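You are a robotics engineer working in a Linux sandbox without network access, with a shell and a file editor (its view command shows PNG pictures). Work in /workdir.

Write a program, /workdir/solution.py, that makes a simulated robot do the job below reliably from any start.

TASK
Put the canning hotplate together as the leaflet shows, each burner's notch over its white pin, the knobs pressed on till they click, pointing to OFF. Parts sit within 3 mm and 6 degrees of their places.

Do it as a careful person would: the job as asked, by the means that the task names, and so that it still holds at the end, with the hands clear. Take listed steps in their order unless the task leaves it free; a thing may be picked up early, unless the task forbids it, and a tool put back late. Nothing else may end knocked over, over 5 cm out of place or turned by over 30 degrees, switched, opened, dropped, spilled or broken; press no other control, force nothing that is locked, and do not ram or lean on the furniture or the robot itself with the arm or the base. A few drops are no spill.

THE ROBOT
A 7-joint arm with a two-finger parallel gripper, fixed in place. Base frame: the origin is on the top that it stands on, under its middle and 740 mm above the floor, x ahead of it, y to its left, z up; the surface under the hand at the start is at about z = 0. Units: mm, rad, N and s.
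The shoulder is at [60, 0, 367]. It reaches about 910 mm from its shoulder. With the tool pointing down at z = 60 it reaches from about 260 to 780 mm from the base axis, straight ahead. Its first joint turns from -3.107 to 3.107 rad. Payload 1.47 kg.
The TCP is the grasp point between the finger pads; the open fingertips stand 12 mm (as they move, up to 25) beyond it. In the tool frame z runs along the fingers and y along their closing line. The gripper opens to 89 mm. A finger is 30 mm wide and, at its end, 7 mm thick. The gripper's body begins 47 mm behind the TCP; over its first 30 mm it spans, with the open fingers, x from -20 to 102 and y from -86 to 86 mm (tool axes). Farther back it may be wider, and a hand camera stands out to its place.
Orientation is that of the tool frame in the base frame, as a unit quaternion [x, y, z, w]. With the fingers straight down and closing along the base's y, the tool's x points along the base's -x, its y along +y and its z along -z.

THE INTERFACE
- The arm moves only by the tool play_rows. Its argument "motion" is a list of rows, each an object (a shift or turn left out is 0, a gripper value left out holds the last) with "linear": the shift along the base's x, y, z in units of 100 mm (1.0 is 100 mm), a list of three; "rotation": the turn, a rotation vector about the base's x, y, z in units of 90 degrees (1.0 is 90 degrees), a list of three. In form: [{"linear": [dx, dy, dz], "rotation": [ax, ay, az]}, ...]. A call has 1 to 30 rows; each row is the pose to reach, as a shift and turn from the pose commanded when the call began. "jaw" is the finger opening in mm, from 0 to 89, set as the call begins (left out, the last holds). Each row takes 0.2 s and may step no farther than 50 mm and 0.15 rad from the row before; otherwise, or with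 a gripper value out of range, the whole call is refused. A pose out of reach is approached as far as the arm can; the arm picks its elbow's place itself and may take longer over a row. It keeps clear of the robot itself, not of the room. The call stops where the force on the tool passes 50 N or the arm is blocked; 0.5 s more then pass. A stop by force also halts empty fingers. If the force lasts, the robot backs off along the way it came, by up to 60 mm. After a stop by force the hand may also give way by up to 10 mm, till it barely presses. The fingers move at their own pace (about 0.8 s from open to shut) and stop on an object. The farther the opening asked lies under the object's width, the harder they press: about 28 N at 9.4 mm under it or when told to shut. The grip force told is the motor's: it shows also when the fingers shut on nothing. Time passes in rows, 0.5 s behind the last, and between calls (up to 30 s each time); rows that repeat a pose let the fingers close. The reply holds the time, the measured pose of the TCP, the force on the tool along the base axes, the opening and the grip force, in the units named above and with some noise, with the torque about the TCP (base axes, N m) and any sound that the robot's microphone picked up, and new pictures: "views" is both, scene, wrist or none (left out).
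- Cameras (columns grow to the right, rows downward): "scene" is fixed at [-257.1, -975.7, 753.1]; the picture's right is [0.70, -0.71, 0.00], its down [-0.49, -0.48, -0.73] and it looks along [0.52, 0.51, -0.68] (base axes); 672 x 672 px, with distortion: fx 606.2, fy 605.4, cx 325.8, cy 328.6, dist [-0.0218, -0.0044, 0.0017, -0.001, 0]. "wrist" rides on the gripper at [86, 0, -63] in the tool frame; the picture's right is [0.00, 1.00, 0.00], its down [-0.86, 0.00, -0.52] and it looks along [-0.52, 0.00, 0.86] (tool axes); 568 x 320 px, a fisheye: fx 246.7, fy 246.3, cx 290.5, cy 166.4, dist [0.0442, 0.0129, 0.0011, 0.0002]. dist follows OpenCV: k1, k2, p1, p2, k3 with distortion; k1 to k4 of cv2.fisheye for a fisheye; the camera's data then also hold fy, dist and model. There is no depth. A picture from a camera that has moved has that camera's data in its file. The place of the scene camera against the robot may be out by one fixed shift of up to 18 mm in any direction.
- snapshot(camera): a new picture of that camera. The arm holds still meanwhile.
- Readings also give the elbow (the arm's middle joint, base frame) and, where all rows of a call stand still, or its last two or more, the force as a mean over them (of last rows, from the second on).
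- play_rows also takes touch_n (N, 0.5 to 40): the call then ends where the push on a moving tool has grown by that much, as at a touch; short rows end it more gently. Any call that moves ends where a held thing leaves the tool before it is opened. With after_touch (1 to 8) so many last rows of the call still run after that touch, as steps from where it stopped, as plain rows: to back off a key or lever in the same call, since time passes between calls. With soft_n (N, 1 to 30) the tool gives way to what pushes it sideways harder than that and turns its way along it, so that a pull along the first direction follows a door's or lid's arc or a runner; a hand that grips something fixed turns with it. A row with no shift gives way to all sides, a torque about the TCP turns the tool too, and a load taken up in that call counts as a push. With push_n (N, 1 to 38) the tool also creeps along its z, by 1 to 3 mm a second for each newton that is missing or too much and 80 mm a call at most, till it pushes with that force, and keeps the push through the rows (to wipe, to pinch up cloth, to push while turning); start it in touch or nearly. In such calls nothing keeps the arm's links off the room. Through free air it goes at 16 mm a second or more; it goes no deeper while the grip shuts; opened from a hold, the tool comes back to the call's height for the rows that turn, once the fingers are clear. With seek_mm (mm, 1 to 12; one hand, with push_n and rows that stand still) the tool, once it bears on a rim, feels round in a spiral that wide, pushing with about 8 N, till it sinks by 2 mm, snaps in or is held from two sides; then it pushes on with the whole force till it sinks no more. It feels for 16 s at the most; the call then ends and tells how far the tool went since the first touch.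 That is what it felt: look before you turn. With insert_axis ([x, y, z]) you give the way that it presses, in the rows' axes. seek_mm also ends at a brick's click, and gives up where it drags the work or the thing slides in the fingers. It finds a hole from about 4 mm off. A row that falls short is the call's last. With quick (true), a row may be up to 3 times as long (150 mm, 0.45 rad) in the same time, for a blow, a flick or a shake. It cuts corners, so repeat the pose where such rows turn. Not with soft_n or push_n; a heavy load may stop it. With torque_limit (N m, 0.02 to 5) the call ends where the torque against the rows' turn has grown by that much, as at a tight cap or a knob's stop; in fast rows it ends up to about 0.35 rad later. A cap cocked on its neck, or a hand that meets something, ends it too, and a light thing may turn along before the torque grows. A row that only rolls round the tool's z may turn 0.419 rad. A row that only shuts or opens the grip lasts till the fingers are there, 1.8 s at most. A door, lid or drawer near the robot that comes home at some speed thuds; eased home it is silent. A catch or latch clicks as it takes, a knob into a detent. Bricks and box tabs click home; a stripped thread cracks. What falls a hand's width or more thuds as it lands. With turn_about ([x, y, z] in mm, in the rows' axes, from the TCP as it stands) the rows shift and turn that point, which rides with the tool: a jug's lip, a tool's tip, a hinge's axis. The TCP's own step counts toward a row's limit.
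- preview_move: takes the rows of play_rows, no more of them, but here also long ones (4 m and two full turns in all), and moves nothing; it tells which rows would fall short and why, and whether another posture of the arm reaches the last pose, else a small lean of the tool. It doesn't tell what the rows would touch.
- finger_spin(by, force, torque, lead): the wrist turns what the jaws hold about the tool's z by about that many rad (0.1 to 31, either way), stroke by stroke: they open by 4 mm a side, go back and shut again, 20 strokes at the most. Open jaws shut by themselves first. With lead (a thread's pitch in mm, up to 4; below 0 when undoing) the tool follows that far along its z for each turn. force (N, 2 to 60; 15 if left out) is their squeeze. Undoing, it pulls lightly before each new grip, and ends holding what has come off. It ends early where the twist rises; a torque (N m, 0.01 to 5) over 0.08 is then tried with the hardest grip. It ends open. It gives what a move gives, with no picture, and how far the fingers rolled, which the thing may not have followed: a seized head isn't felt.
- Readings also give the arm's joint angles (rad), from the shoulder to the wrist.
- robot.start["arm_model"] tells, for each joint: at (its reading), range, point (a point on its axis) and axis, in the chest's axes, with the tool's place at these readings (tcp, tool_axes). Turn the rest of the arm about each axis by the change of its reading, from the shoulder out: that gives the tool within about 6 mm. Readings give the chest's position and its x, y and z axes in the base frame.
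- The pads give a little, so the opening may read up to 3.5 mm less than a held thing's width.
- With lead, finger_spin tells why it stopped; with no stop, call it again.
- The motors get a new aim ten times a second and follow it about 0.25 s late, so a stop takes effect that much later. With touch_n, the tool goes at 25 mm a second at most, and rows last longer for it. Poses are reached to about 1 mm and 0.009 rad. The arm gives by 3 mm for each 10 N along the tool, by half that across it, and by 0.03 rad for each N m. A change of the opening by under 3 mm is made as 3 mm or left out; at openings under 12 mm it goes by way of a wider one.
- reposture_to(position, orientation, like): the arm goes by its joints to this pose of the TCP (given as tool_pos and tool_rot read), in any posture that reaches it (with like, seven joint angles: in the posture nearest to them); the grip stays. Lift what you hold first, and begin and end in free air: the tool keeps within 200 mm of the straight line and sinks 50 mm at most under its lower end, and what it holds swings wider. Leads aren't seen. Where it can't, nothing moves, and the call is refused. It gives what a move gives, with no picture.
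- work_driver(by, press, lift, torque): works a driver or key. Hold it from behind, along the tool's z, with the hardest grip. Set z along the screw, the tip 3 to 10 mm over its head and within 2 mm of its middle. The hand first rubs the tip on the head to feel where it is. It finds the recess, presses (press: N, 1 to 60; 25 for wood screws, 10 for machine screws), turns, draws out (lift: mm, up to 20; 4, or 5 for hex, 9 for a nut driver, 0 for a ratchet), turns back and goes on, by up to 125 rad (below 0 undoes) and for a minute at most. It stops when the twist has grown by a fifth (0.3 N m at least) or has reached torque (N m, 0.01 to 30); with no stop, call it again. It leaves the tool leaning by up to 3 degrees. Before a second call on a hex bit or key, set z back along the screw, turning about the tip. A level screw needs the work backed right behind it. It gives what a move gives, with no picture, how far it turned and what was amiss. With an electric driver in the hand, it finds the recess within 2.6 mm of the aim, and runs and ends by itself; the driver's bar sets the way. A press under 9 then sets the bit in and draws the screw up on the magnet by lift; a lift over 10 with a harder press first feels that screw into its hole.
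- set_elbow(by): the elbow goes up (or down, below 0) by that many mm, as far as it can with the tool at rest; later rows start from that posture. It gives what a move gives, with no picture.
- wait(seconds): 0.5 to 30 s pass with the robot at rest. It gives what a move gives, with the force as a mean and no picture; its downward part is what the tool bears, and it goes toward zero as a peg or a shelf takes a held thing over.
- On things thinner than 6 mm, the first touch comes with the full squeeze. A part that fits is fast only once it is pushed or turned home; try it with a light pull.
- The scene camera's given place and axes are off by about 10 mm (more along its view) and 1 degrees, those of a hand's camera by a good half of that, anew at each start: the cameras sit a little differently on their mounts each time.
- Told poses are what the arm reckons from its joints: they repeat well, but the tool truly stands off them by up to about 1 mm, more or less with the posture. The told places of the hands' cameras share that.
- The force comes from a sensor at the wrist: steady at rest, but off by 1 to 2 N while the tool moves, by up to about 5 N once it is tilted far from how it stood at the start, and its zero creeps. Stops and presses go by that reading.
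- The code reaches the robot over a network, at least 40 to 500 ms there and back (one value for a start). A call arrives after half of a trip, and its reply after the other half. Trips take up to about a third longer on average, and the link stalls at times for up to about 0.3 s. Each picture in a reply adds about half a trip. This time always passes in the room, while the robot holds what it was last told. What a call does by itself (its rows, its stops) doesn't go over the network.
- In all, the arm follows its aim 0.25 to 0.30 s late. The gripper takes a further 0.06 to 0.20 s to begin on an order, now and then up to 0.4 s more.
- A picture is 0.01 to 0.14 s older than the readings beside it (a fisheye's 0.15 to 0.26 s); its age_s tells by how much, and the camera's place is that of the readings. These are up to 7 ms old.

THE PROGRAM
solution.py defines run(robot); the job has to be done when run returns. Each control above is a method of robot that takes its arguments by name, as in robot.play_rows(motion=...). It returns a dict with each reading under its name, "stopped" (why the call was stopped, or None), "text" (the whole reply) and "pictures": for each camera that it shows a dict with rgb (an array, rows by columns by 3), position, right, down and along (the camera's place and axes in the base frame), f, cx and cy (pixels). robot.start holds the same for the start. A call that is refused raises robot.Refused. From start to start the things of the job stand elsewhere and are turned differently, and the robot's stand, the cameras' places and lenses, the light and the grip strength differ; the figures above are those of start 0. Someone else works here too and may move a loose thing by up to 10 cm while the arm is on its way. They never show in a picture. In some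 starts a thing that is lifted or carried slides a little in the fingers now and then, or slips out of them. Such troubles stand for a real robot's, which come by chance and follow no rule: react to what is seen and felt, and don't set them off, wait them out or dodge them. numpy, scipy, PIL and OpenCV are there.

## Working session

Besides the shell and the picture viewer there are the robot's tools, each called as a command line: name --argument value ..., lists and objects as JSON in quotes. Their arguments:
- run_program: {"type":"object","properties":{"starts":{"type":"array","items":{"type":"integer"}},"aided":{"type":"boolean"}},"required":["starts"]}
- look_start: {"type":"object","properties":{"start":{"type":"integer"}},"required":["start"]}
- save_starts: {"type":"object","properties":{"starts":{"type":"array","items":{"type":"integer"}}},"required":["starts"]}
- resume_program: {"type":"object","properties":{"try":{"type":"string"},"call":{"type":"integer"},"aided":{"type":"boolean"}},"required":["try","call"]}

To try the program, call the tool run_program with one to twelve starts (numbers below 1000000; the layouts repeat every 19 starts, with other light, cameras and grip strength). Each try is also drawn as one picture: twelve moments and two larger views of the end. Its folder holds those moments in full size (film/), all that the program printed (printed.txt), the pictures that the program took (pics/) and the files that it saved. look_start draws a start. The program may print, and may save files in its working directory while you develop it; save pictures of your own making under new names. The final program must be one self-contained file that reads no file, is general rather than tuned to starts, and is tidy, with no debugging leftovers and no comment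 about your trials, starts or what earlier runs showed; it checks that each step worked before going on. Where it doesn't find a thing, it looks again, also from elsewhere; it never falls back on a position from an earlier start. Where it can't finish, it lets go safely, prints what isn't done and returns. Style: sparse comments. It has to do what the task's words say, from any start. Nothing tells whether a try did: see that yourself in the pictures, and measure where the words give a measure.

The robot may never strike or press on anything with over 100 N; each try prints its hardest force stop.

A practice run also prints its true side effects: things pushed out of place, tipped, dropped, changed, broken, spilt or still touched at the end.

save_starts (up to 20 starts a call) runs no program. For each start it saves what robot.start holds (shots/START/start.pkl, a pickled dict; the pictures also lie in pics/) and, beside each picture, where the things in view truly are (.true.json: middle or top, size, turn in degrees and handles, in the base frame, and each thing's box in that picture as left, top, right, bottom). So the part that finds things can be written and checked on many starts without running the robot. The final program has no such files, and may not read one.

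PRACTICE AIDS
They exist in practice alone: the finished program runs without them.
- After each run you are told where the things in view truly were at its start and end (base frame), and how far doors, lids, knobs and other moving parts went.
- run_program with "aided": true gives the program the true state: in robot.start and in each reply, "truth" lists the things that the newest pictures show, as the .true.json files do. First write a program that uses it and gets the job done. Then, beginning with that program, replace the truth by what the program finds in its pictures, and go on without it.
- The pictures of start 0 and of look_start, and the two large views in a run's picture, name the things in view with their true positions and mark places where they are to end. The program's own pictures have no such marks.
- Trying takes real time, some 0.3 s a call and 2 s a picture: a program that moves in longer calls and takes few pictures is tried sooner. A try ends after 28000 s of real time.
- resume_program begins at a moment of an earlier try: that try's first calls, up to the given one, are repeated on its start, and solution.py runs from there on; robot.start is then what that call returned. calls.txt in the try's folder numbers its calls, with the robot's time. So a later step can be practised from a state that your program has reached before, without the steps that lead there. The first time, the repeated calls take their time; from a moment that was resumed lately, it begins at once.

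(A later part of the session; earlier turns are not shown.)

```bash
cd /workdir; cat src/40_arm.py src/50_find.py
```

```text
# ---------------------------------------------------------------- the arm

FOLDED = 3.1  # the elbow's joint is not bent farther than this


class Trouble(Exception):
    """A step did not work."""


class PlateMoved(Trouble):
    """The hotplate has to be found anew."""


class Chain:
    """The arm's kinematics, for many poses at once."""

    def __init__(self, start):
        model = start["arm_model"]
        chest = pose(start["chest position"], rotvec(np.array(start["chest axes"]).T))
        self.at, self.limits = np.array(model["at"]), np.array(model["range"])
        self.points, self.axes = apply(chest, model["point"]), unit(model["axis"] @ chest[:3, :3].T)
        self.tool = chest @ pose(model["tcp"], rotvec(np.array(model["tool_axes"]).T))
        self.base = self.points[0] * (1, 1, 0)

    def azimuth(self, points):
        return np.arctan2(points[..., 1] - self.base[1], points[..., 0] - self.base[0])

    def outward(self, T):
        return around(self.azimuth(T[:3, 3]))

    def forward(self, joints):
        T, points, axes = np.tile(np.eye(4), (len(joints), 1, 1)), [], []
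        for point, axis, change in zip(self.points, self.axes, (joints - self.at).T):
            points.append(T[:, :3, :3] @ point + T[:, :3, 3])
            axes.append(T[:, :3, :3] @ axis)
            link = np.tile(np.eye(4), (len(joints), 1, 1))
            link[:, :3, :3] = rot(change[:, None] * axis)
            link[:, :3, 3] = point - link[:, :3, :3] @ point
            T = T @ link
        return T @ self.tool, np.stack(points, 1), np.stack(axes, 1)

    def solve(self, tools):
        """Joint angles with the elbow up, and by how many mm they miss."""
        tools = np.asarray(tools)
        azimuth = self.azimuth(tools[:, :3, 3] - 247 * tools[:, :3, 2])
        like = np.tile([0, .2, 0, 2.2, 0, .8, 0], (len(tools), 1))
        like[:, 0], like[:, 6] = azimuth, wrap(azimuth - np.arctan2(tools[:, 1, 0], tools[:, 0, 0]))
        joints = like.copy()
        for step in range(24):
            now, points, axes = self.forward(joints)
            error = np.c_[(tools - now)[:, :3, 3] / 300, rotvec(tools @ inv(now))][..., None]
            Jt = np.concatenate([np.cross(axes, now[:, None, :3, 3] - points) / 300, axes], 2)
            J = Jt.transpose(0, 2, 1)
            back = Jt @ inv(J @ Jt + 3e-4 * np.eye(6))
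            pull = (like - joints)[..., None] * np.array([0, 0, .3, 0, .15, 0, 0])[:, None] * (step < 18)
            change = (back @ (error - J @ pull) + pull)[..., 0]
            change /= np.maximum(1, np.abs(change).max(1, keepdims=True) / .4)
            joints = np.clip(joints + change, *self.limits.T)
        return joints, 300 * norm(error[..., 0])

    def strain(self, tools):
        """0 for an easy pose, about 1 near the end of a joint's travel, infinite out of reach."""
        joints, miss = self.solve(tools)
        spare = np.c_[(2.92 - np.abs(joints[:, 6])) / .6, (joints[:, 3] - .6) / .5, (FOLDED - joints[:, 3]) / .15,
                      (1.3 - np.abs(joints[:, 2])) / 1., (1.9 - np.abs(joints[:, 4])) / 1.4,
                      np.abs(joints[:, 5]) / .4 + .2]
        return np.where((miss < 1) & (spare.min(1) > 0), np.maximum(1 - spare, 0) ** 2 @ (1, 1, 3, 1, 1, 1), np.inf)

    def roll(self, T):
        """The hand's turn about the vertical, from the direction of the arm."""
        return wrap(heading(T @ pose(turn=(np.pi, 0, 0))) - self.azimuth(T[:3, 3]))

    def bowed(self, ends, bow):
        """Poses between two postures, as many as a swing round the base needs, and that much farther out."""
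        count = max(int(abs(ends[1, 0] - ends[0, 0]) / (60 * DEG)), bool(bow))
        shares = np.linspace(0, 1, count + 2)[1:-1]
        tools = self.forward(ends[0] + shares[:, None] * (ends[1] - ends[0]))[0] if count else []
        return [pose(self.outward(T) * bow * np.sin(np.pi * share)) @ T for T, share in zip(tools, shares)]

    def path(self, postures):
        """The tool's poses as the joints go straight from each posture to the next."""
        steps = [np.linspace(a, b, int(norm((b - a) * (45, 40, 25, 30, 20, 20, 10))) + 2) for a, b in pairwise(postures)]
        return self.forward(np.vstack(steps))[0]


def line(A, B, step):
    """Poses along the straight line from A to B, at most step mm apart."""
    count = int(max(distance(A, B) / step, angle(A, B) / .1)) + 1
    return [nudged(A, offset(A, B) * share) for share in np.arange(1, count + 1) / count]


class Arm:
    """Short moves are rows. Long ones go by the joints, since rows let the elbow wander off."""

    def __init__(self, robot):
        self.robot, self.reply, self.chain, self.clicks = robot, robot.start, Chain(robot.start), 0

    @property
    def tool(self):
        return tool_pose(self.reply)

    @property
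    def width(self):
        return self.reply["width"]

    def call(self, control, **arguments):
        """Returns why the call stopped early, if it did."""
        try:
            self.reply = control(**arguments)
        except self.robot.Refused as refusal:
            say('REFUSED', refusal)  # DEV
            return f"refused: {refusal}"
        self.clicks += any(row.startswith("heard") and "snap" in row for row in self.reply["text"].splitlines())
        if 'heard' in self.reply['text']: say('heard', extra(self.reply))  # DEV
        return self.reply["stopped"]

    def hold(self, rows=1, **options):
        return self.call(self.robot.play_rows, motion=[{}] * rows, **options)

    def play(self, poses, **options):
        for first in range(0, len(poses), 30):
            here = self.tool
            rows = [{"linear": ((T - here)[:3, 3] / 100).tolist(),
                     "rotation": (rotvec(T @ inv(here)) / (np.pi / 2)).tolist()} for T in poses[first:first + 30]]
            if stopped := self.call(self.robot.play_rows, motion=rows, **options):
                return stopped
        return self.short_of(poses[-1])

    def short_of(self, goal):
        return "out of reach" if distance(self.tool, goal) > 6 or angle(self.tool, goal) > .06 else None

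    def glide(self, goal, step, **options):
        return self.play(line(self.tool, goal, step) + [goal], **options)

    def swing(self, goal, posture):
        t0, q0 = self.reply['t'], np.array(self.reply['joint angles'])  # DEV
        stopped = self.call(self.robot.reposture_to, position=goal[:3, 3].tolist(), like=posture.tolist(),
                            orientation=Rotation.from_matrix(goal[:3, :3]).as_quat().tolist())
        if stopped or abs(posture - self.reply['joint angles']).max() > .2 or self.reply['t'] - t0 - np.abs(posture - q0).max() / .9 > 4: say('SWING', stopped, self.reply['t'] - t0, q0, posture, self.reply['joint angles'])  # DEV
        if stopped and stopped.startswith("refused"):
            return self.play(self.chain.path([np.array(self.reply["joint angles"]), posture])[1:])
        return stopped or self.short_of(goal)

    def route(self, goal, points, obstacles, margin=16.):
        """Poses and postures up, across and down to the goal: the shortest way that keeps the points clear."""
        chain, here, now = self.chain, self.tool, np.array(self.reply["joint angles"])
        ends, room = np.array([here, goal]), clearance([here, goal], points, obstacles)
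        folded = chain.solve(ends)[0][:, 3] > 2.85
        ways = product((0, 25, 50, 80, 120, 170, 230), (0, -60, 60, -130, 130), (0, 35, 80) if folded.any() else (0,))
        ways = sorted(ways, key=lambda way: 2 * way[0] + .7 * abs(way[1]) + way[2])
        best, least = None, margin / 2
        for way in [None] * int(norm((goal - here)[:2, 3]) < 180) + ways:
            stations = [goal]
            if way:
                rise, bow, out = way
                first, last = [pose(chain.outward(T) * out * near + UP * (ends[:, 2, 3].max() + rise - T[2, 3])) @ T
                               for T, near in zip(ends, folded)]
                stations = [first] * int(distance(here, first) > 3) + chain.bowed(chain.solve([first, last])[0], bow)
                stations += [last] * int(distance(last, goal) > 3) + [goal]
            postures, miss = chain.solve(stations)
            if miss.max() > 1.5 or postures[:, 3].max() > FOLDED + .02:
                continue
            probes = chain.path([now, *postures])
            needed = np.minimum((room - 3 + .15 * norm(probes[:, None, :3, 3] - ends[:, :3, 3])).min(1), margin)
            lack = (needed - clearance(probes, points, obstacles, margin)).max()
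            if lack < least:
                best, least = list(zip(stations, postures)), lack
                if lack <= 0:
                    break
        return best

    def go(self, goal, points, obstacles):
        for _ in range(3):
            route = self.route(goal, points, obstacles)
            if route:
                return next(filter(None, (self.swing(*station) for station in route)), None)
            say('NO ROUTE')  # DEV
            if stopped := self.glide(raised(self.tool, 50), 25):
                return stopped
        return "there is no free way"


# ---------------------------------------------------------------- finding things in pictures

def ground_ahead(view, height):
    along = view.camera[:3, 2]
    return view.eye + along * (height - view.eye[2]) / along[2]


def find_hotplate(view, shape):
    """Matches the pattern of the grommets; the front is the side where the top goes on past them."""
    step = 1.5
    points, colours, seen = view.flat(shape.HEIGHT + 2, ground_ahead(view, shape.HEIGHT), 420, step)
    dark = darkness(colours)
    score = mean_over(dark, 5, 9, step) - np.maximum(mean_over(dark, 12, 17, step), mean_over(dark, 0, 3, step) - .3)
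    spots = np.array([points[at] for at in peaks(score * seen, .35, 6, 30)]).reshape(-1, 3) @ (1, 1j, 0)
    pattern = shape.grommets @ (1, 1j, 0)
    best, least = None, 2.6 * 6
    for (a, b), (p, q) in product(product(spots, repeat=2), ((pattern[1], pattern[6]), (pattern[0], pattern[6]),
                                                             (pattern[1], pattern[7]), (pattern[0], pattern[7]))):
        turn = (b - a) / (q - p)
        if abs(abs(turn) - 1) < .06:
            origin = a - turn * p
            gaps = np.abs((origin + turn * pattern)[:, None] - spots).min(1)
            cost = np.where(gaps < 6, gaps / 4, 6).sum()
            if cost < least:
                best, least = upright(origin.real, origin.imag, shape.HEIGHT, np.angle(turn)), cost
    if best is None:
        return None
    apron = np.stack(np.meshgrid(np.arange(-138, -95, 6), np.arange(-168, 169, 12), [0]), -1)[:, :, 0]
    top = view.colours(view.project(apply(best, [[(0, 0, 0)]])))[0, 0]
    return min((best, best @ spun(np.pi)),
               key=lambda T: norm(view.colours(view.project(apply(T, apron))) - top).mean())


def calibrate(shape, T, views):
    """The hotplate's pose and the error of the camera's mount, from views of its grommets."""
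    sigma = np.array([20, 20, 5, .3 * DEG, .3 * DEG, 5 * DEG, 5, 5, 5, DEG, DEG, DEG])
    x, seen_at = np.zeros(12), []
    for view in views:
        near = find_hotplate(view, shape)
        if near is not None:
            near = min((near, near @ spun(np.pi)), key=lambda guess: angle(guess, T))
            near, match = fit(shape, near, [view], (8, 8, 8, 2, 2, 2), (4, 3, 2))
            seen_at += [(view, near)] * int(match > .6)
    if len(seen_at) < 4:
        return T, np.eye(4), 0.
    for scale in (30, 5, 1.5, 1, 1):
        found = [find_edges(view, shape, near, 2) for view, near in seen_at]

        def residuals(x):
            return np.concatenate([misfit(view, nudged(T, x), f, nudged(view.told, x[6:]))
                                   for (view, _), f in zip(seen_at, found)])

        x = descend(residuals, np.concatenate([f[3] for f in found]), sigma, x, scale)
    return nudged(T, x), pose(x[6:9], x[9:]), np.mean(np.abs(residuals(x)) < 1.2)
```

```bash
cd /workdir; cat src/60_job.py; cat dev/log.py
```

```text
# ---------------------------------------------------------------- looking round

LEVELS = (0, 8)  # on the table or on a board
Step = namedtuple("Step", "shape side place")  # the place is given in the hotplate's frame


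class Item:
    """One of the parts: its pose where known, the views that tell it, and its step once that is done."""

    def __init__(self, shape):
        self.shape, self.T, self.views, self.last_seen, self.step = shape, None, [], None, None

    @property
    def middle(self):
        return apply(self.T, UP * self.shape.height / 2)


class Bench:
    """What is known of the table, and the looking that tells it."""

    def __init__(self, arm, shapes):
        self.arm, self.mount = arm, np.eye(4)
        first = View(arm.reply, self.mount)
        self.camera = inv(first.tool) @ first.told
        self.hotplate, self.plate, self.items = Hotplate(), None, [Item(shape) for shape in shapes]

    def known(self, but=None):
        return [item for item in self.items if item is not but and item.T is not None]

    def placed(self):
        return [item for item in self.items if item.step]

    def obstacles(self, but=None):
        if self.plate is None:
            return STAND + [box(np.eye(4), (-2000, 2000), (-2000, 2000), (-400, 262))]
        things = [thing for item in self.known(but) for thing in item.shape.bulk(item.T)]
        return STAND + self.hotplate.bulk(self.plate) + things

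    def screens(self, but=None):
        """The other things, as far as they may hide something."""
        others = [(item.shape.solids, item.T, .97) for item in self.known(but) if not isinstance(item.shape, Ring)]
        return others + [(self.hotplate.bosses, self.plate, .97)]

    def travel(self, goal):
        if stopped := self.arm.go(goal, hand_points(round(self.arm.width)), self.obstacles()):
            raise Trouble(f"the arm did not get there ({stopped})")

    def view(self, **options):
        self.arm.hold(views="wrist", **options)
        return View(self.arm.reply, self.mount)

    def look(self, target, span, roll=None, lean=15 * DEG):
        """A picture of the target from about that far off, with the hand near that roll and lean."""
        chain = self.arm.chain
        roll = chain.roll(self.arm.tool) if roll is None else roll
        stands = np.array(list(product(np.arange(-135, 136, 15) * DEG, np.array([-26, -12, 0, 12, 24, 34]) * DEG,
                                       (1, 1.3, 1.7, 2.2))))
        tools = np.array([pose(target) @ hand(chain.azimuth(target) + r, l)
                          @ pose(-apply(self.camera, np.array([0, -.1, 1]) * span * s)) for r, l, s in stands])
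        cost = .5 * np.abs(stands[:, 0] - roll) + 5 * (stands[:, 1] - lean) ** 2 + 2.5 * np.log(stands[:, 2])
        cost += chain.strain(tools) + np.maximum(25 - clearance(tools, hand_points(89), self.obstacles()), 0) / 2
        for _ in range(3):
            best = tools[np.argmin(cost)]
            if cost.min() < 7:
                with suppress(Trouble):
                    self.travel(best)
                    return self.view(jaw=89)
            cost += 4 * (norm(tools[:, :3, 3] - best[:3, 3]) < 50)
        raise Trouble("there is no place to look from")

    def find_plate(self):
        """Finds the hotplate, and learns from it how the camera sits on its mount."""
        if self.plate is not None:
            self.look(self.plate[:3, 3], 400, 0, 24 * DEG)
        chain, self.plate, self.mount = self.arm.chain, None, np.eye(4)
        self.arm.glide(raised(self.arm.tool, max(0, 335 - self.arm.tool[2, 3])), 40)
        here = chain.azimuth(self.arm.tool[:3, 3])
        azimuths = sorted(np.arange(-135, 136, 45) * DEG, key=lambda a: abs(a - here * .7))
        stands = ((260, 0, 24), (200, 105, 24), (260, 90, -26), (260, 0, -26), (200, -75, 24), (260, -120, -26))
        for radius, azimuth in product((440, 600), azimuths):
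            with suppress(Trouble):
                view = self.look(chain.base + around(azimuth, radius, 60), 400, 0, 24 * DEG)
                self.plate = find_hotplate(view, self.hotplate)
                if self.plate is None:
                    continue
                views = [self.look(self.plate[:3, 3], span, roll * DEG, lean * DEG) for span, roll, lean in stands]
                self.plate, mount, match = calibrate(self.hotplate, self.plate, views)
                say('plate', self.plate[:3, 3], (rotvec(self.plate) / DEG).round(2).tolist(), mount[:3, 3], match)  # DEV
                if match > .7:
                    self.mount = mount
                    for item in self.placed():
                        item.T = self.plate @ item.step.place
                    return
            self.plate = None
        raise Trouble("the hotplate was not found")

    def plate_in(self, view, others=()):
        """The hotplate's pose as this picture has it."""
        plate, match = fit(self.hotplate, self.plate, [view], (1, 1, .7, .1, .1, .2), (4, 3, 2),
                           self.screens() + list(others))
        say('   plate', f'{match:.2f}', offset(self.plate, plate)[:3])  # DEV
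        if match < .4 or distance(plate, self.plate) > 3.5:
            raise PlateMoved("the hotplate is not where it was")
        return plate

    def may_lie(self, T):
        """On the table it cannot be in the hotplate or on the leaflet; higher up it is on the hotplate."""
        x, y, z = apply(inv(self.plate), T[:3, 3])
        if z > -30:
            return -160 < x < 100 and abs(y) < 195
        return not (-140 < x < 80 and abs(y) < 175) and not (x > 150 and abs(y) < 200)

    def refit(self, item, view, T):
        """The view shows the part near T. Its earlier views count too, unless it has moved since."""
        shape, others, views = item.shape, self.screens(item), item.views[-2:] + [view]
        item.views = [view]
        if item.T is not None and distance(item.T, T) < 25:
            joint = shape.settle(T, views, (5, 5, 5, 6, 6, 6), others=others)[0]
            if shape.agreement(joint, view, others) > shape.agreement(T, view, others) - .12:
                T, item.views = joint, views
        item.T, item.last_seen = T, T[:3, 3]

    def note(self, view, middle, half, wanted, levels=LEVELS):
        """Looks for the wanted parts in a picture, and returns those that it shows."""
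        shown = []
        for shape in dict.fromkeys(item.shape for item in wanted):
            kin = [item for item in wanted if item.shape is shape]
            guesses = [T for level in levels for T in shape.guesses(view, level, middle, half) if self.may_lie(T)]
            guesses += [item.T for item in kin if item.T is not None]
            others = [screen for screen in self.screens() if screen[0] is not shape.solids]
            for T, match in sorted((shape.first_fit(T, view, others) for T in guesses), key=lambda fit: -fit[1]):
                if not kin or match < .7 or shape.colour_share(T, view) < .5:
                    continue
                item = min(kin, key=lambda item: 160 if item.T is None else distance(item.T, T))
                if all(distance(other.T, T) > 25 for other in self.known(item) if other.shape is shape):
                    self.refit(item, view, T)
                    kin.remove(item)
                    shown.append(item)
                    say('   sight', shape.name, item.T[:3, 3], f'tilt {tilt(item.T) / DEG:.0f} m {match:.2f} n {len(item.views)}', truth_of(self, item, item.T))  # DEV
        return shown

    def search(self, enough):
        """Looks over the table for the parts that are missing, from one place after another, till it has enough."""
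        missing = [item for item in self.items if item.T is None]
        spots = [item.last_seen for item in missing if item.last_seen is not None]
        levels = LEVELS + (Hotplate.HEIGHT, Hotplate.HEIGHT + 12) * bool(spots)
        spots += list(apply(self.plate, [(x, y, -45) for x, y in (
            (-30, -340), (-30, 340), (-40, 0), (-230, -250), (-230, 250), (60, -480), (60, 480), (-300, 0))]))
        for (roll, span), spot in product(((-45, 380), (70, 280)), spots):
            if enough():
                return
            with suppress(Trouble):
                view = self.look(spot, span, roll * DEG, 24 * DEG)
                self.note(view, spot, 300, [item for item in missing if item.T is None], levels)

    def examine(self, item):
        """Takes a close look at the part, wherever it has got to."""
        for attempt in range(4):
            self.search(lambda: item.T is not None)
            if item.T is None:
                break
            aim = item.middle
            view = self.look(aim, (125 + 1.3 * item.shape.radius) * (1 + attempt / 4), (None, 70 * DEG, -70 * DEG, 0)[attempt])
            if not self.note(view, aim, 150, [item], LEVELS if item.T[2, 3] < 35 else (item.T[2, 3],)):
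                item.T = None
            elif norm(item.middle - aim) < 30:
                return
        raise Trouble(f"the {item.shape.name} was not found")


# ---------------------------------------------------------------- the job

STANDOFF = 40  # the hand comes and goes along its fingers, from this far off
HOVER = 22


class Fitter(Bench):
    """Takes parts up and puts them in their places."""
    load = held = taken_at = None  # the part in the hand, the tool in that part's frame, and where it was taken

    def ease(self, item, tools):
        """For each pose of the tool at the part: the strain on the arm, and the room round the hand."""
        width, backs = round(item.shape.width), tools @ pose(-UP * STANDOFF)
        strain = np.maximum(self.arm.chain.strain(tools), self.arm.chain.strain(backs))
        fine, points, obstacles = np.isfinite(strain), hand_points(width, width + 14), self.obstacles(item)
        room = np.zeros(len(tools))
        room[fine] = np.minimum(*[clearance(frames[fine], points, obstacles, 10.) for frames in (tools, backs)])
        return strain, room

    def plan(self, item, seat):
        """The easiest grip that serves both where the part lies and at its seat, and how it is then seated."""
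        shape, chain = item.shape, self.arm.chain
        turns = np.array([spun(2 * np.pi * k / shape.symmetry) for k in range(shape.symmetry)])

        def costs(T, grips):
            tools = (T @ turns @ np.array(grips)[:, None]).reshape(-1, 4, 4)
            strain, room = self.ease(item, tools)
            cost = strain + np.where(room > .8, ((10 - room) / 6) ** 2 + 4 * (room < 2), np.inf)
            return cost.reshape(len(grips), -1), np.array([chain.roll(T) for T in tools]).reshape(len(grips), -1)

        taking, roll_from = costs(item.T, [grip.entry for grip in shape.grips])
        putting, roll_to = costs(seat, [grip.held for grip in shape.grips])
        total = taking[:, :, None] + putting[:, None] + .15 * np.abs(roll_from[:, :, None] - roll_to[:, None])
        total += np.array([grip.cost for grip in shape.grips])[:, None, None]
        g, k, n = np.unravel_index(np.argmin(total), total.shape)
        say('plan', shape.name, f'cost {total[g, k, n]:.1f} = {shape.grips[g].cost:.1f} + {taking[g, k]:.1f} + {putting[g, n]:.1f}', 'rolls', round(roll_from[g, k] / DEG), round(roll_to[g, n] / DEG), 'lean', round(180 - tilt(shape.grips[g].entry) / DEG))  # DEV
        if np.isinf(total[g, k, n]):
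            raise Trouble(f"there is no way to grip the {shape.name}")
        return turns[k], shape.grips[g], seat @ turns[n]

    def holds(self, shape):
        return abs(self.arm.width - shape.width + .5) < 3 and self.arm.reply["grasp_force"] > 8

    def take(self, item, seat):
        """Grips the part, and returns its seat, turned to suit the grip."""
        arm, shape = self.arm, item.shape
        turn, grip, seat = self.plan(item, seat)
        arm.hold(jaw=shape.width + 14)
        self.travel(item.T @ turn @ grip.entry @ pose(-UP * STANDOFF))
        view, before = self.view(), item.T
        T, match = shape.settle(item.T, [view], (3, 3, 2, 2, 2, 3), others=self.screens(item))
        if match > .5:
            self.refit(item, view, T)
        say('take', shape.name, item.T[:3, 3], f'tilt {tilt(item.T) / DEG:.1f} m {match:.2f} n {len(item.views)} moved', offset(before, item.T) * [1, 1, 1, 57, 57, 57], truth_of(self, item, item.T))  # DEV
        if match <= .5 or angle(before, item.T) > 20 * DEG:
            raise Trouble(f"the {shape.name} has moved")
        goal = item.T @ turn @ grip.entry
        near = goal @ pose(-UP * (STANDOFF - 8))
        touched = arm.play(line(arm.tool, near, 5) + line(near, goal, 5) + [goal], touch_n=6)
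        for opening in () if touched else (shape.width - 1, 0):
            arm.hold(jaw=opening)
        say('shut', arm.width, arm.reply['grasp_force'], touched, offset(goal, arm.tool) * [1, 1, 1, 57, 57, 57], arm.reply['ft_force'])  # DEV
        if touched or not self.holds(shape):
            self.let_go(shape)
            raise Trouble(f"the {shape.name} was not gripped")
        self.load, self.held, self.taken_at, item.T = item, grip.held, goal, None
        return seat

    def let_go(self, shape):
        self.load = None
        self.arm.hold(jaw=float(min(89, max(self.arm.width, shape.width) + 12)))
        self.arm.glide(self.arm.tool @ pose(-UP * STANDOFF), 12)

    def check_hold(self, stopped=None):
        item = self.load
        item.last_seen = (self.arm.tool @ inv(self.held))[:3, 3] * (1, 1, 0) + UP * 30
        if not self.holds(item.shape):
            raise Trouble(f"the {item.shape.name} slipped out of the fingers")
        if stopped:
            raise Trouble(f"the {item.shape.name} could not be carried ({stopped})")

    def carry(self, tool):
        """Takes the load to that pose of the tool, with room under it in case it sags."""
        arm, shape = self.arm, self.load.shape
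        points = apply(inv(self.held), np.vstack([shape.points, shape.points - UP * shape.sag]))
        points = np.vstack([hand_points(round(shape.width)), points])
        self.check_hold(arm.go(tool, points, self.obstacles()))

    def in_hand(self, view):
        """The load's pose. It is taken to have slid only where that fits the picture clearly better."""
        shape, T = self.load.shape, view.tool @ inv(self.held)
        pads = view.tool @ pose(UP * (fingertip(shape.width) - 6))
        still, match = shape.settle(T, [view], (1, .5, 1, 1, 1, 1), anchor=pads, reaches=(3, 2, 2))
        if match > .85:
            return still, match
        slides = [pads @ pose(UP * slip, (0, swing * DEG, 0)) @ inv(pads) @ T
                  for slip, swing in product((0, 6), (0, -9, 9, -18, 18, -28, 28, -40, 40))]
        slid, best = max((shape.settle(T, [view], (4, 1, 4, 3, 5, 3), anchor=pads, reaches=(12, 8, 5, 3, 2, 2))
                          for T in slides), key=lambda fit: fit[1] - angle(fit[0], T) / 5)
        say('   wide', f'{match:.2f} {best:.2f}', offset(T, slid) * [1, 1, 1, 57, 57, 57])  # DEV
        return (slid, best) if best > max(match + .1, .74) else (still, match)

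    def line_up(self, seat):
        """Brings the load right over its seat, seeing both in one picture. Returns the seat as seen."""
        arm, item, shape, local = self.arm, self.load, self.load.shape, inv(self.plate) @ seat
        for _ in range(5):
            view = self.view()
            self.check_hold()
            T, match = self.in_hand(view)
            say('hand', f'm {match:.2f}', offset(inv(self.held), inv(view.tool) @ T) * [1, 1, 1, 57, 57, 57], arm.reply['ft_force'], truth_of(self, item, T))  # DEV
            self.held, seat = inv(T) @ view.tool, self.plate_in(view, [(shape.solids, T, 9.)]) @ local
            if match < .33 or self.ease(item, np.array([seat @ self.held]))[1][0] < .5:
                raise Trouble(f"the {shape.name} has slid too far in the fingers")
            hover = raised(seat, shape.drop + HOVER)
            error = offset(hover, T)
            if norm(error[:2]) < 3 and -5 < error[2] < 14 and norm(error[3:]) < 4 * DEG:
                return seat
            self.check_hold(arm.glide(hover @ self.held, 10))
        raise Trouble(f"the {shape.name} could not be lined up")

    def lower(self, seat):
        """Lets the load down onto its seat, and tells whether it went home."""
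        arm, shape = self.arm, self.load.shape
        above, below = raised(seat, shape.drop + 4) @ self.held, raised(seat, -4) @ self.held

        def gap():
            return (arm.tool @ inv(self.held) - seat)[2, 3]

        rows, clicks = line(arm.tool, above, 6) + [above], arm.clicks
        stopped = arm.play(rows + line(above, below, max(1.2, (shape.drop + 8) / (29 - len(rows)))), touch_n=3)
        say('down', f'gap {gap():.1f}', offset(seat, arm.tool @ inv(self.held)) * [1, 1, 1, 57, 57, 57], (stopped or '')[:60], arm.reply['ft_force'], arm.reply['wrist_torque'])  # DEV
        self.check_hold()
        if gap() > shape.drop + 3:
            return False
        if isinstance(shape, Knob):
            arm.hold(10, push_n=37, seek_mm=3, insert_axis=[0, 0, -1])
            say('press', f'gap {gap():.1f}', extra(arm.reply))  # DEV
            if arm.clicks == clicks and gap() < 3:
                arm.glide(raised(arm.tool, -14), .6, touch_n=34)
                say('HARD', f'gap {gap():.1f}', extra(arm.reply))  # DEV
            return arm.clicks > clicks
        if gap() > 2.5:
            arm.hold(5, push_n=8, seek_mm=3, insert_axis=[0, 0, -1])
            say('seek', f'gap {gap():.1f}', extra(arm.reply))  # DEV
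        return gap() < 2.5

    def put_back(self):
        """Sets the load down where it was taken or, failing that, right under the hand."""
        arm, item, shape = self.arm, self.load, self.load.shape
        with suppress(Trouble):
            self.check_hold(arm.glide(raised(arm.tool, 15), 8))
            self.carry(raised(self.taken_at, 12 + shape.sag))
        for _ in range(4):
            if not self.holds(shape) or arm.glide(raised(arm.tool, -70), 3, touch_n=8):
                break
        item.last_seen = (arm.tool @ inv(self.held))[:3, 3]

    def sits(self, item, seat, view):
        """Whether the part is on its seat, by this view and, if need be, by others."""
        shape, views = item.shape, [view]
        for roll in (70 * DEG, -70 * DEG, None):
            seat_seen = self.plate_in(views[-1]) @ inv(self.plate) @ seat
            T, match = shape.settle(seat_seen, views[-2:], (2, 2, 1.5, 2, 2, 3), others=self.screens(item))
            error = offset(seat_seen, T)
            say('sits', shape.name, f'm {match:.2f}', error * [1, 1, 1, 57, 57, 57], truth_of(self, item, T))  # DEV
            if match > .55 and norm(error[:3]) < 2.7 and norm(error[3:]) < 5.5 * DEG:
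                return True
            if roll is not None:
                views.append(self.look(seat[:3, 3], 140 + 1.3 * shape.radius, roll, 0))
        return False

    def install(self, step):
        shape, seat = step.shape, self.plate @ step.place
        loose = [item for item in self.items if item.shape is shape and not item.step]
        item = min(loose, key=lambda item: np.inf if item.last_seen is None else norm(item.last_seen - seat[:3, 3]))
        self.examine(item)
        if distance(item.T, seat) < 4 and not isinstance(shape, Knob) and self.sits(item, seat, item.views[-1]):
            item.step = step
            return
        seat = self.take(item, seat)
        self.check_hold(self.arm.glide(raised(self.arm.tool, 8 + shape.sag), 6))
        self.carry(raised(seat, shape.drop + HOVER + shape.sag) @ self.held)
        for _ in range(3):
            seat = self.line_up(seat)
            if self.lower(seat):
                break
            self.check_hold(self.arm.glide(raised(seat, shape.drop + HOVER) @ self.held, 6))
        else:
            raise Trouble(f"the {shape.name} would not go home")
        item.T, item.views, item.last_seen = seat, [], seat[:3, 3]
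        self.let_go(shape)
        if not self.sits(item, seat, self.view()):
            raise Trouble(f"the {shape.name} does not sit right")
        item.step = step

    def review(self):
        """Looks again at the topmost part of each stack; one that is off its seat counts as loose again."""
        for item in reversed(self.placed()):
            seat = self.plate @ item.step.place
            stack = [other for other in self.placed() if norm((other.step.place - item.step.place)[:2, 3]) < 1]
            if item is stack[-1] and not self.sits(item, seat, self.look(seat[:3, 3], 140 + 1.3 * item.shape.radius)):
                say('REVIEW FAILED', item.shape.name)  # DEV
                item.step = None

    def free_hand(self):
        if self.load is not None:
            shape = self.load.shape
            if self.holds(shape):
                self.put_back()
            self.let_go(shape)

    def left_of(self, steps):
        return [step for step in steps if not any(item.step is step for item in self.items)]

    def assemble(self, steps):
        """Works through the steps. After a mishap with a part, and at the end, it goes over what is in place."""
        lost, unsure, failures = True, False, 0
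        for _ in range(40):
            try:
                self.free_hand()
                if lost:
                    self.find_plate()
                    lost = False
                    self.search(lambda: len(self.known()) == len(steps))
                if unsure:
                    self.review()
                    unsure = False
                if not self.left_of(steps):
                    return
                self.install(self.left_of(steps)[0])
                unsure, failures = not self.left_of(steps), 0
            except Trouble as trouble:
                print(f"Trouble: {trouble}")
                say('TROUBLE', trouble)  # DEV
                lost |= isinstance(trouble, PlateMoved)
                unsure |= self.load is not None
                failures += 1
                if failures == 6:
                    return


def leaflet_steps():
    ring, support, knob, seats = Ring(), Support(), Knob(), Hotplate.seats
    layers = [((ring, ring), seats, 0, 0),
              ((Head("large", 28), Head("small", 22)), seats, 2, np.pi),
              ((Cap("large", 29), Cap("small", 23)), seats, 18, 0),
              ((support, support), seats, 0, 0),
              ((knob, knob), Hotplate.stems, 2, 0)]
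    return [Step(shape, side, upright(x, y, height, yaw)) for shapes, places, height, yaw in layers
            for shape, side, (x, y, _) in zip(shapes, ("left", "right"), places)]


def run(robot):
    steps = leaflet_steps()
    fitter = Fitter(Arm(robot), [step.shape for step in steps])
    fitter.assemble(steps)
    fitter.free_hand()
    with suppress(Trouble):
        if fitter.plate is not None:
            fitter.look(fitter.plate[:3, 3], 300, 0, 24 * DEG)
    for step in fitter.left_of(steps):
        print(f"Not done: the {step.shape.name} on the {step.side}")


# ---- dev logging
import pickle as _pk, time as _tm, traceback as _tb
class Tap:
    def __init__(s, r): s._r = r; s.log = [s._lite('start', {}, r.start)]; s.start = r.start; s.Refused = r.Refused
    def _lite(s, name, kw, r):
        d = {k: v for k, v in r.items() if k != 'pictures'}
        d['pictures'] = {c: {k: (cv2.imencode('.png', v)[1] if k == 'rgb' else v) for k, v in p.items()} for c, p in (r.get('pictures') or {}).items() if c == 'wrist'}
        d['call'] = name; d['kw'] = kw; return d
    def __getattr__(s, name):
        def f(**kw):
            
            if len(s.log) > 700: raise Watchdog()
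            r = getattr(s._r, name)(**kw); s.log.append(s._lite(name, kw, r)); return r
        return f
TAP = None
def say(*a):
    print(f"[{len(TAP.log) - 1} t{TAP.log[-1].get('t', 0):.0f}]", *a, file=LOG, flush=True)
def extra(r):
    std = ('t','tool_pos','tool_rot','ft_force','wrist_torque','width','grasp_force','joint angles','elbow','chest position','chest axes',"joints allow a turn about the tool's z of",'truth')
    return [l[:200] for l in r['text'].split('\n') if l.split(':')[0] not in std]
def truth_of(b, item, T):
    c = [t for t in b.arm.reply.get('truth', []) if item.shape.name in t['name']]
    if not c: return ''
    m = apply(T, UP * item.shape.height / 2); t = min(c, key=lambda t: norm(t['centre'] - m))
    y = wrap(heading(T) / DEG - t['yaw'] - (-90 if 'head' in t['name'] else 90), 360 / item.shape.symmetry)
    return f"ERR {m - t['centre']} tilt {t['tilt']}" + (f" yaw {y:.1f}" if item.shape.symmetry < 9 else '')
class Watchdog(BaseException): pass
def _bark(*a): raise Watchdog()
_run = run
def run(robot):
    global TAP, LOG
    LOG = open('say.txt', 'w')
    np.set_printoptions(precision=1, suppress=True, linewidth=200)
    TAP = Tap(robot); t = _tm.time(); c = _tm.process_time()
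    import signal
    try: signal.signal(signal.SIGVTALRM, _bark); signal.setitimer(signal.ITIMER_VIRTUAL, 600)
    except Exception as e: print('no watchdog', e)
    try: _run(TAP)
    except (Exception, Watchdog): print(_tb.format_exc())
    finally:
        _pk.dump(TAP.log, open('log.pkl', 'wb')); print('calls', len(TAP.log), 'real', round(_tm.time() - t), 'cpu', round(_tm.process_time() - c), 'sim', TAP.log[-1].get('t'))
```

```bash
cd /workdir; tail -60 solution.py; echo ------; cat runs/021_start25/printed.txt | tail -40; cat dev/s.sh
```

```text
    def short_of(self, goal):
        return "out of reach" if distance(self.tool, goal) > 6 or angle(self.tool, goal) > .06 else None

    def glide(self, goal, step, **options):
        return self.play(line(self.tool, goal, step) + [goal], **options)

    def swing(self, goal, posture):
        stopped = self.call(self.robot.reposture_to, position=goal[:3, 3].tolist(), like=posture.tolist(),
                            orientation=Rotation.from_matrix(goal[:3, :3]).as_quat().tolist())
        if stopped and stopped.startswith("refused"):
            return self.play(self.chain.path([np.array(self.reply["joint angles"]), posture])[1:])
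        return stopped or self.short_of(goal)

    def route(self, goal, points, obstacles, margin=16.):
        """Poses and postures up, across and down to the goal: the shortest way that keeps the points clear."""
        chain, here, now = self.chain, self.tool, np.array(self.reply["joint angles"])
        ends, room = np.array([here, goal]), clearance([here, goal], points, obstacles)
        folded = chain.solve(ends)[0][:, 3] > 2.85
        ways = product((0, 25, 50, 80, 120, 170, 230), (0, -60, 60, -130, 130), (0, 35, 80) if folded.any() else (0,))
        ways = sorted(ways, key=lambda way: 2 * way[0] + .7 * abs(way[1]) + way[2])
        best, least = None, margin / 2
        for way in [None] * int(norm((goal - here)[:2, 3]) < 180) + ways:
            stations = [goal]
            if way:
                rise, bow, out = way
                first, last = [pose(chain.outward(T) * out * near + UP * (ends[:, 2, 3].max() + rise - T[2, 3])) @ T
                               for T, near in zip(ends, folded)]
                stations = [first] * int(distance(here, first) > 3) + chain.bowed(chain.solve([first, last])[0], bow)
                stations += [last] * int(distance(last, goal) > 3) + [goal]
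            postures, miss = chain.solve(stations)
            if miss.max() > 1.5 or postures[:, 3].max() > FOLDED + .02:
                continue
            probes = chain.path([now, *postures])
            needed = np.minimum((room - 3 + .15 * norm(probes[:, None, :3, 3] - ends[:, :3, 3])).min(1), margin)
            lack = (needed - clearance(probes, points, obstacles, margin)).max()
            if lack < least:
                best, least = list(zip(stations, postures)), lack
                if lack <= 0:
                    break
        return best

    def go(self, goal, points, obstacles):
        for _ in range(3):
            route = self.route(goal, points, obstacles)
            if route:
                return next(filter(None, (self.swing(*station) for station in route)), None)
            if stopped := self.glide(raised(self.tool, 50), 25):
                return stopped
        return "there is no free way"

def run(robot):
    np.set_printoptions(precision=1, suppress=True, linewidth=200)
    arm = Arm(robot); T = arm.tool; rest = np.array([.3, .1, -.1])
    for k in range(1, 22):
        f = arm.reply['ft_force'] - rest
        if arm.clicks or f[2] > 46: break
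        shift = np.r_[f[:2] * .15, -min(1.2, (48 - f[2]) * .25)]
        arm.play([pose(shift) @ arm.tool] * 2)
        print(k, (arm.tool - T)[:3,3], arm.reply['ft_force'], arm.reply['wrist_torque'], arm.clicks, arm.reply['stopped'])
------
1 [ 0.2 -0.1  0. ] [0.8, 1.2, 3.4] [-0.03, 0.08, 0.0] 0 None
2 [ 0.2 -0.1 -0.1] [0.2, 3.5, 8.2] [0.0, 0.1, 0.0] 0 None
3 [ 0.2  0.  -0.1] [0.1, 2.8, 9.4] [-0.01, 0.12, 0.01] 0 None
4 [ 0.3  0.  -0.1] [-0.2, 3.6, 11.7] [0.04, 0.12, 0.01] 0 None
5 [ 0.3  0.  -0.1] [-0.4, 2.9, 13.1] [0.04, 0.13, 0.0] 0 None
6 [ 0.3  0.  -0.1] [-0.7, 3.9, 15.4] [0.07, 0.14, 0.0] 0 None
7 [ 0.3  0.1 -0.1] [-0.9, 3.2, 16.8] [0.08, 0.13, 0.0] 0 None
8 [ 0.3  0.  -0.2] [-1.4, 5.0, 21.4] [0.15, 0.17, 0.0] 0 None
9 [ 0.3  0.1 -0.2] [-1.6, 4.5, 22.8] [0.13, 0.18, 0.0] 0 None
10 [ 0.2  0.2 -0.2] [-0.4, 3.6, 23.8] [0.12, 0.14, 0.0] 0 None
11 [ 0.2  0.2 -0.3] [-0.7, 4.4, 25.9] [0.15, 0.14, 0.0] 0 None
12 [ 0.2  0.3 -0.3] [-0.7, 3.8, 27.4] [0.12, 0.15, 0.0] 0 None
13 [ 0.2  0.2 -0.3] [-1.1, 4.7, 29.5] [0.12, 0.15, 0.0] 0 None
14 [ 0.1  0.2 -0.5] [-1.6, 5.0, 33.1] [0.13, 0.13, 0.0] 0 None
15 [ 0.   0.6 -1.3] [0.0, 4.3, 32.7] [0.07, 0.18, -0.02] 1 None
#!/bin/bash
# compact view of say.txt
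grep -vE 'sight|   plate' /workdir/runs/$1/say.txt | sed -E "s/stopped in row ([0-9]+): the force on the tool changed by as much/touch\1/; s/; the commanded pose is now the measured one//; s/it sank and bears again, or is held from two sides/sank/; s/the tool went since the first touch/went/; s/  +/ /g; s/\[ /[/g; s/ \]/]/g" | cut -c1-${2:-230}
```

```bash
cd /workdir; for r in runs/020_* runs/018_*; do echo == $r; grep -E "press|HARD|plan knob|seek|TROUBLE" $r/say.txt | cut -c1-260; done
```

```text
== runs/020_start21
[173 t323] plan knob cost 7.2 = 3.9 + 1.7 + 1.5 rolls 75 58 lean 24
[186 t354] press gap -0.7 ['mean force: [-0.18, 1.05, 9.78]', 'the tool went since the first touch: [-0.9, 0.2, -1.0]', 'heard: snap', 'stopped in row 10: it sank and bears again, or is held from two sides; the commanded pose is now the measured one']
[193 t366] plan knob cost 1.5 = 1.0 + 0.0 + 0.2 rolls -4 -109 lean 0
[206 t391] press gap -0.1 ['mean force: [-0.29, 3.11, 9.31]', 'the tool went since the first touch: [-1.0, 0.2, -10.2]', 'heard: snap', 'stopped in row 10: it sank and bears again, or is held from two sides; the commanded pose is now the measured one']
== runs/020_start22
[189 t367] plan knob cost 6.1 = 1.9 + 2.8 + 1.4 rolls 71 63 lean 24
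[202 t394] press gap -0.4 ['mean force: [-2.23, 1.44, 9.85]', 'the tool went since the first touch: [0.0, 0.2, -10.4]', 'heard: snap', 'stopped in row 10: it sank and bears again, or is held from two sides; the commanded pose is now the measured one']
[209 t404] plan knob cost 1.5 = 1.0 + 0.0 + 0.2 rolls 6 -106 lean 0
[221 t437] press gap -1.1 ['mean force: [1.07, 1.23, 8.34]', 'the tool went since the first touch: [0.1, 0.7, -1.4]', 'heard: snap', 'stopped in row 10: it sank and bears again, or is held from two sides; the commanded pose is now the measured one']
== runs/020_start24
[74 t148] seek gap -1.8 ['mean force: [-0.42, -0.53, 5.71]', 'the tool went since the first touch: [-0.5, -0.6, -1.0]', 'stopped in row 5: it sank and bears again, or is held from two sides; the commanded pose is now the measured one']
[179 t329] plan knob cost 6.4 = 1.9 + 2.9 + 1.5 rolls 70 62 lean 24
[192 t354] press gap -0.5 ['mean force: [-2.22, 0.93, 11.1]', 'the tool went since the first touch: [-0.3, 0.2, -10.0]', 'heard: snap', 'stopped in row 10: it sank and bears again, or is held from two sides; the commanded pose is now the measured one']
[199 t364] plan knob cost 1.3 = 1.0 + 0.0 + 0.2 rolls 60 74 lean 0
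[211 t392] press gap -0.4 ['mean force: [-0.33, 2.11, 8.77]', 'the tool went since the first touch: [-0.1, 0.7, -1.5]', 'heard: snap', 'stopped in row 10: it sank and bears again, or is held from two sides; the commanded pose is now the measured one']
== runs/020_start25
[175 t341] plan knob cost 6.8 = 3.9 + 1.4 + 1.5 rolls 72 62 lean 24
[188 t367] press gap -0.5 ['mean force: [-2.36, 1.65, 9.76]', 'the tool went since the first touch: [-1.1, 0.8, -10.6]', 'heard: snap', 'stopped in row 10: it sank and bears again, or is held from two sides; the commanded pose is now the measured one']
[195 t377] plan knob cost 1.7 = 1.0 + 0.0 + 0.2 rolls 58 -107 lean 0
[207 t402] press gap 0.4 ['mean force: [-0.09, 2.72, 9.77]', 'the tool went since the first touch: [0.0, 0.3, -9.1]', 'stopped in row 10: it sank and bears again, or is held from two sides; the commanded pose is now the measured one']
[208 t408] HARD gap 0.5 ["stopped in row 25: the force on the tool changed by as much as was asked; the commanded pose now lies on the row's line, as far along as the tool got"]
[212 t419] press gap 0.9 ['mean force: [0.05, 2.8, 8.92]', 'the tool went since the first touch: [0.0, 0.8, -8.6]', 'stopped in row 10: it sank and bears again, or is held from two sides; the commanded pose is now the measured one']
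[213 t424] HARD gap 0.8 ["stopped in row 25: the force on the tool changed by as much as was asked; the commanded pose now lies on the row's line, as far along as the tool got"]
[217 t442] press gap 0.4 ['mean force: [1.52, 1.54, 8.11]', 'the tool went since the first touch: [1.0, 0.7, 0.2]', 'stopped in row 10: it sank and bears again, or is held from two sides; the commanded pose is now the measured one']
[218 t448] HARD gap -1.2 ['heard: snap']
== runs/020_start26
[174 t348] plan knob cost 6.9 = 3.9 + 1.5 + 1.5 rolls 72 60 lean 24
[187 t381] press gap -5.2 ['mean force: [-1.97, 0.31, 10.89]', 'the tool went since the first touch: [0.3, 0.2, -6.3]', 'heard: snap', 'stopped in row 10: it sank and bears again, or is held from two sides; the commanded pose is now the measured one']
[194 t393] plan knob cost 1.4 = 1.0 + 0.0 + 0.2 rolls -1 72 lean 0
[206 t419] press gap 1.4 ['mean force: [-0.9, 2.88, 9.38]', 'the tool went since the first touch: [0.5, 0.3, -8.9]', 'stopped in row 10: it sank and bears again, or is held from two sides; the commanded pose is now the measured one']
[207 t425] HARD gap 1.3 ["stopped in row 25: the force on the tool changed by as much as was asked; the commanded pose now lies on the row's line, as far along as the tool got"]
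[211 t434] press gap 1.0 ['mean force: [-0.76, 2.49, 10.17]', 'the tool went since the first touch: [0.0, 0.4, -8.7]', 'stopped in row 10: it sank and bears again, or is held from two sides; the commanded pose is now the measured one']
[212 t440] HARD gap -0.5 ['heard: snap', "stopped in row 25: the force on the tool changed by as much as was asked; the commanded pose now lies on the row's line, as far along as the tool got"]
== runs/020_start29
[178 t336] plan knob cost 6.0 = 1.9 + 2.5 + 1.6 rolls 70 62 lean 24
[192 t366] press gap -0.7 ['mean force: [-1.69, 1.39, 8.88]', 'the tool went since the first touch: [-0.9, 0.2, -10.3]', 'heard: snap', 'stopped in row 10: it sank and bears again, or is held from two sides; the commanded pose is now the measured one']
[199 t378] plan knob cost 1.4 = 1.0 + 0.0 + 0.2 rolls 12 74 lean 0
[211 t409] press gap -0.5 ['mean force: [-0.8, 1.52, 8.15]', 'the tool went since the first touch: [-0.7, 0.4, -1.5]', 'heard: snap', 'stopped in row 10: it sank and bears again, or is held from two sides; the commanded pose is now the measured one']
== runs/020_start30
[98 t230] seek gap -3.1 ['mean force: [-1.96, -0.29, 5.6]', 'the tool went since the first touch: [-3.9, -1.8, -2.5]', 'stopped in row 5: the held thing left the tool; the commanded pose is now the measured one']
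[105 t244] TROUBLE the small burner head does not sit right
[115 t262] TROUBLE the small burner head was not gripped
[129 t294] TROUBLE the small burner head was not gripped
[143 t326] TROUBLE the small burner head was not gripped
[218 t508] TROUBLE the small burner head was not found
[289 t687] TROUBLE the small burner head was not found
== runs/020_start31
[68 t139] seek gap -1.6 ['mean force: [-0.94, 0.55, 5.64]', 'the tool went since the first touch: [-0.4, 0.9, -1.0]', 'stopped in row 5: it sank and bears again, or is held from two sides; the commanded pose is now the measured one']
[86 t184] seek gap -2.8 ['mean force: [-0.27, -0.53, 6.64]', 'the tool went since the first touch: [0.3, -0.4, -2.5]']
[172 t339] plan knob cost 1.7 = 1.4 + 0.0 + 0.3 rolls 15 27 lean 16
[185 t370] press gap 1.3 ['mean force: [-2.37, 1.33, 9.03]', 'the tool went since the first touch: [1.1, 0.4, -1.5]', 'heard: snap', 'stopped in row 10: it sank and bears again, or is held from two sides; the commanded pose is now the measured one']
[192 t380] plan knob cost 1.5 = 1.0 + 0.0 + 0.2 rolls -43 56 lean 0
[204 t405] press gap -0.5 ['mean force: [-1.49, 1.84, 11.74]', 'the tool went since the first touch: [-0.5, 0.6, -11.0]', 'stopped in row 10: it sank and bears again, or is held from two sides; the commanded pose is now the measured one']
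[205 t411] HARD gap -5.0 ['heard: snap']
== runs/020_start32
[107 t202] TROUBLE the large burner cap slipped out of the fingers
[126 t240] TROUBLE the large burner cap has moved
[142 t274] seek gap -0.3 ['mean force: [0.22, -0.54, 5.67]', 'the tool went since the first touch: [1.0, -2.1, -0.8]', 'stopped in row 5: it sank and bears again, or is held from two sides; the commanded pose is now the measured one']
[213 t405] plan knob cost 4.5 = 1.9 + 1.0 + 1.5 rolls 28 45 lean 24
[226 t434] press gap -0.8 ['mean force: [-1.81, 1.0, 9.22]', 'the tool went since the first touch: [-0.7, 0.5, -10.5]', 'heard: snap', 'stopped in row 10: it sank and bears again, or is held from two sides; the commanded pose is now the measured one']
[233 t444] plan knob cost 1.6 = 1.0 + 0.0 + 0.2 rolls 22 -113 lean 0
[245 t480] press gap -1.0 ['mean force: [0.97, 0.41, 9.37]', 'the tool went since the first touch: [0.1, 0.6, -1.2]', 'heard: snap', 'stopped in row 10: it sank and bears again, or is held from two sides; the commanded pose is now the measured one']
== runs/020_start37
[124 t238] TROUBLE the small burner cap has moved
[188 t375] seek gap 1.0 ['mean force: [-0.8, 0.39, 4.46]', 'the tool went since the first touch: [-1.2, -0.4, -1.2]']
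[196 t388] plan knob cost 6.9 = 3.9 + 1.5 + 1.5 rolls 73 58 lean 24
[209 t421] press gap -0.6 ['mean force: [-1.29, 1.31, 7.77]', 'the tool went since the first touch: [-0.5, -0.5, -1.2]', 'heard: snap', 'stopped in row 10: it sank and bears again, or is held from two sides; the commanded pose is now the measured one']
[216 t432] plan knob cost 1.5 = 1.0 + 0.0 + 0.2 rolls -18 -109 lean 0
[228 t457] press gap 0.4 ['mean force: [-0.75, 3.21, 10.21]', 'the tool went since the first touch: [-0.5, -0.2, -8.7]', 'stopped in row 10: it sank and bears again, or is held from two sides; the commanded pose is now the measured one']
[229 t462] HARD gap 0.5 ["stopped in row 25: the force on the tool changed by as much as was asked; the commanded pose now lies on the row's line, as far along as the tool got"]
[233 t480] press gap 0.3 ['mean force: [0.19, 0.96, 8.39]', 'the tool went since the first touch: [0.9, 0.3, 0.3]', 'stopped in row 10: it sank and bears again, or is held from two sides; the commanded pose is now the measured one']
[234 t486] HARD gap -1.7 ['heard: snap']
== runs/018_start14
[169 t348] plan knob cost 6.0 = 1.9 + 2.5 + 1.5 rolls 71 62 lean 24
[182 t382] press gap -0.6 ['mean force: [-2.07, 0.91, 10.34]', 'the tool went since the first touch: [0.4, 0.4, -1.4]', 'heard: snap', 'stopped in row 10: it sank and bears again, or is held from two sides; the commanded pose is now the measured one']
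[189 t393] plan knob cost 1.6 = 1.0 + 0.0 + 0.2 rolls -54 74 lean 0
[200 t425] press gap -0.9 ['mean force: [-0.01, 1.88, 9.13]', 'the tool went since the first touch: [-0.4, 0.8, -1.4]', 'heard: snap', 'stopped in row 10: it sank and bears again, or is held from two sides; the commanded pose is now the measured one']
== runs/018_start15
[36 t87] seek gap 2.6 ['mean force: [0.02, 0.14, 7.27]', 'the tool went since the first touch: [1.6, 1.4, -0.1]', 'stopped in row 5: it sank and bears again, or is held from two sides; the commanded pose is now the measured one']
[182 t387] plan knob cost 6.0 = 1.9 + 2.5 + 1.5 rolls 69 62 lean 24
[195 t420] press gap -0.5 ['mean force: [-0.88, 1.75, 8.43]', 'the tool went since the first touch: [0.3, 0.6, -1.3]', 'heard: snap', 'stopped in row 10: it sank and bears again, or is held from two sides; the commanded pose is now the measured one']
[202 t433] plan knob cost 1.6 = 1.0 + 0.0 + 0.2 rolls 35 -106 lean 0
[213 t457] press gap -0.2 ['mean force: [-0.05, 4.01, 10.85]', 'the tool went since the first touch: [-0.7, 0.7, -10.2]', 'heard: snap', 'stopped in row 10: it sank and bears again, or is held from two sides; the commanded pose is now the measured one']
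== runs/018_start16
[110 t252] seek gap 0.4 ['mean force: [-0.65, 0.77, 5.91]', 'the tool went since the first touch: [-0.2, 2.8, -0.3]', 'stopped in row 5: it sank and bears again, or is held from two sides; the commanded pose is now the measured one']
[178 t406] plan knob cost 5.5 = 1.9 + 2.0 + 1.5 rolls 69 62 lean 24
[184 t420] TROUBLE the knob slipped out of the fingers
[197 t444] plan knob cost inf = 2.6 + 0.1 + inf rolls 68 62 lean 32
[197 t444] TROUBLE there is no way to grip the knob
[199 t447] plan knob cost inf = 2.6 + 0.1 + inf rolls 68 62 lean 32
[199 t447] TROUBLE there is no way to grip the knob
[201 t450] plan knob cost inf = 2.6 + 0.1 + inf rolls 68 62 lean 32
[201 t450] TROUBLE there is no way to grip the knob
[203 t453] plan knob cost inf = 2.6 + 0.1 + inf rolls 68 62 lean 32
[203 t453] TROUBLE there is no way to grip the knob
[205 t456] plan knob cost inf = 2.6 + 0.1 + inf rolls 68 62 lean 32
[205 t456] TROUBLE there is no way to grip the knob
== runs/018_start9
[92 t185] TROUBLE the large burner cap has moved
[165 t344] seek gap 0.2 ['mean force: [1.83, 0.92, 4.29]', 'the tool went since the first touch: [0.6, 0.3, -0.9]']
[171 t353] plan knob cost 5.4 = 1.9 + 2.1 + 1.3 rolls 68 62 lean 24
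[184 t381] press gap -0.5 ['mean force: [-1.37, 1.34, 9.14]', 'the tool went since the first touch: [-0.6, 0.2, -10.3]', 'heard: snap', 'stopped in row 10: it sank and bears again, or is held from two sides; the commanded pose is now the measured one']
[191 t391] plan knob cost 1.6 = 1.0 + 0.0 + 0.2 rolls -60 74 lean 0
[203 t416] press gap -0.4 ['mean force: [-1.13, 3.05, 10.89]', 'the tool went since the first touch: [-0.1, 0.9, -10.3]', 'heard: snap', 'stopped in row 10: it sank and bears again, or is held from two sides; the commanded pose is now the measured one']
```

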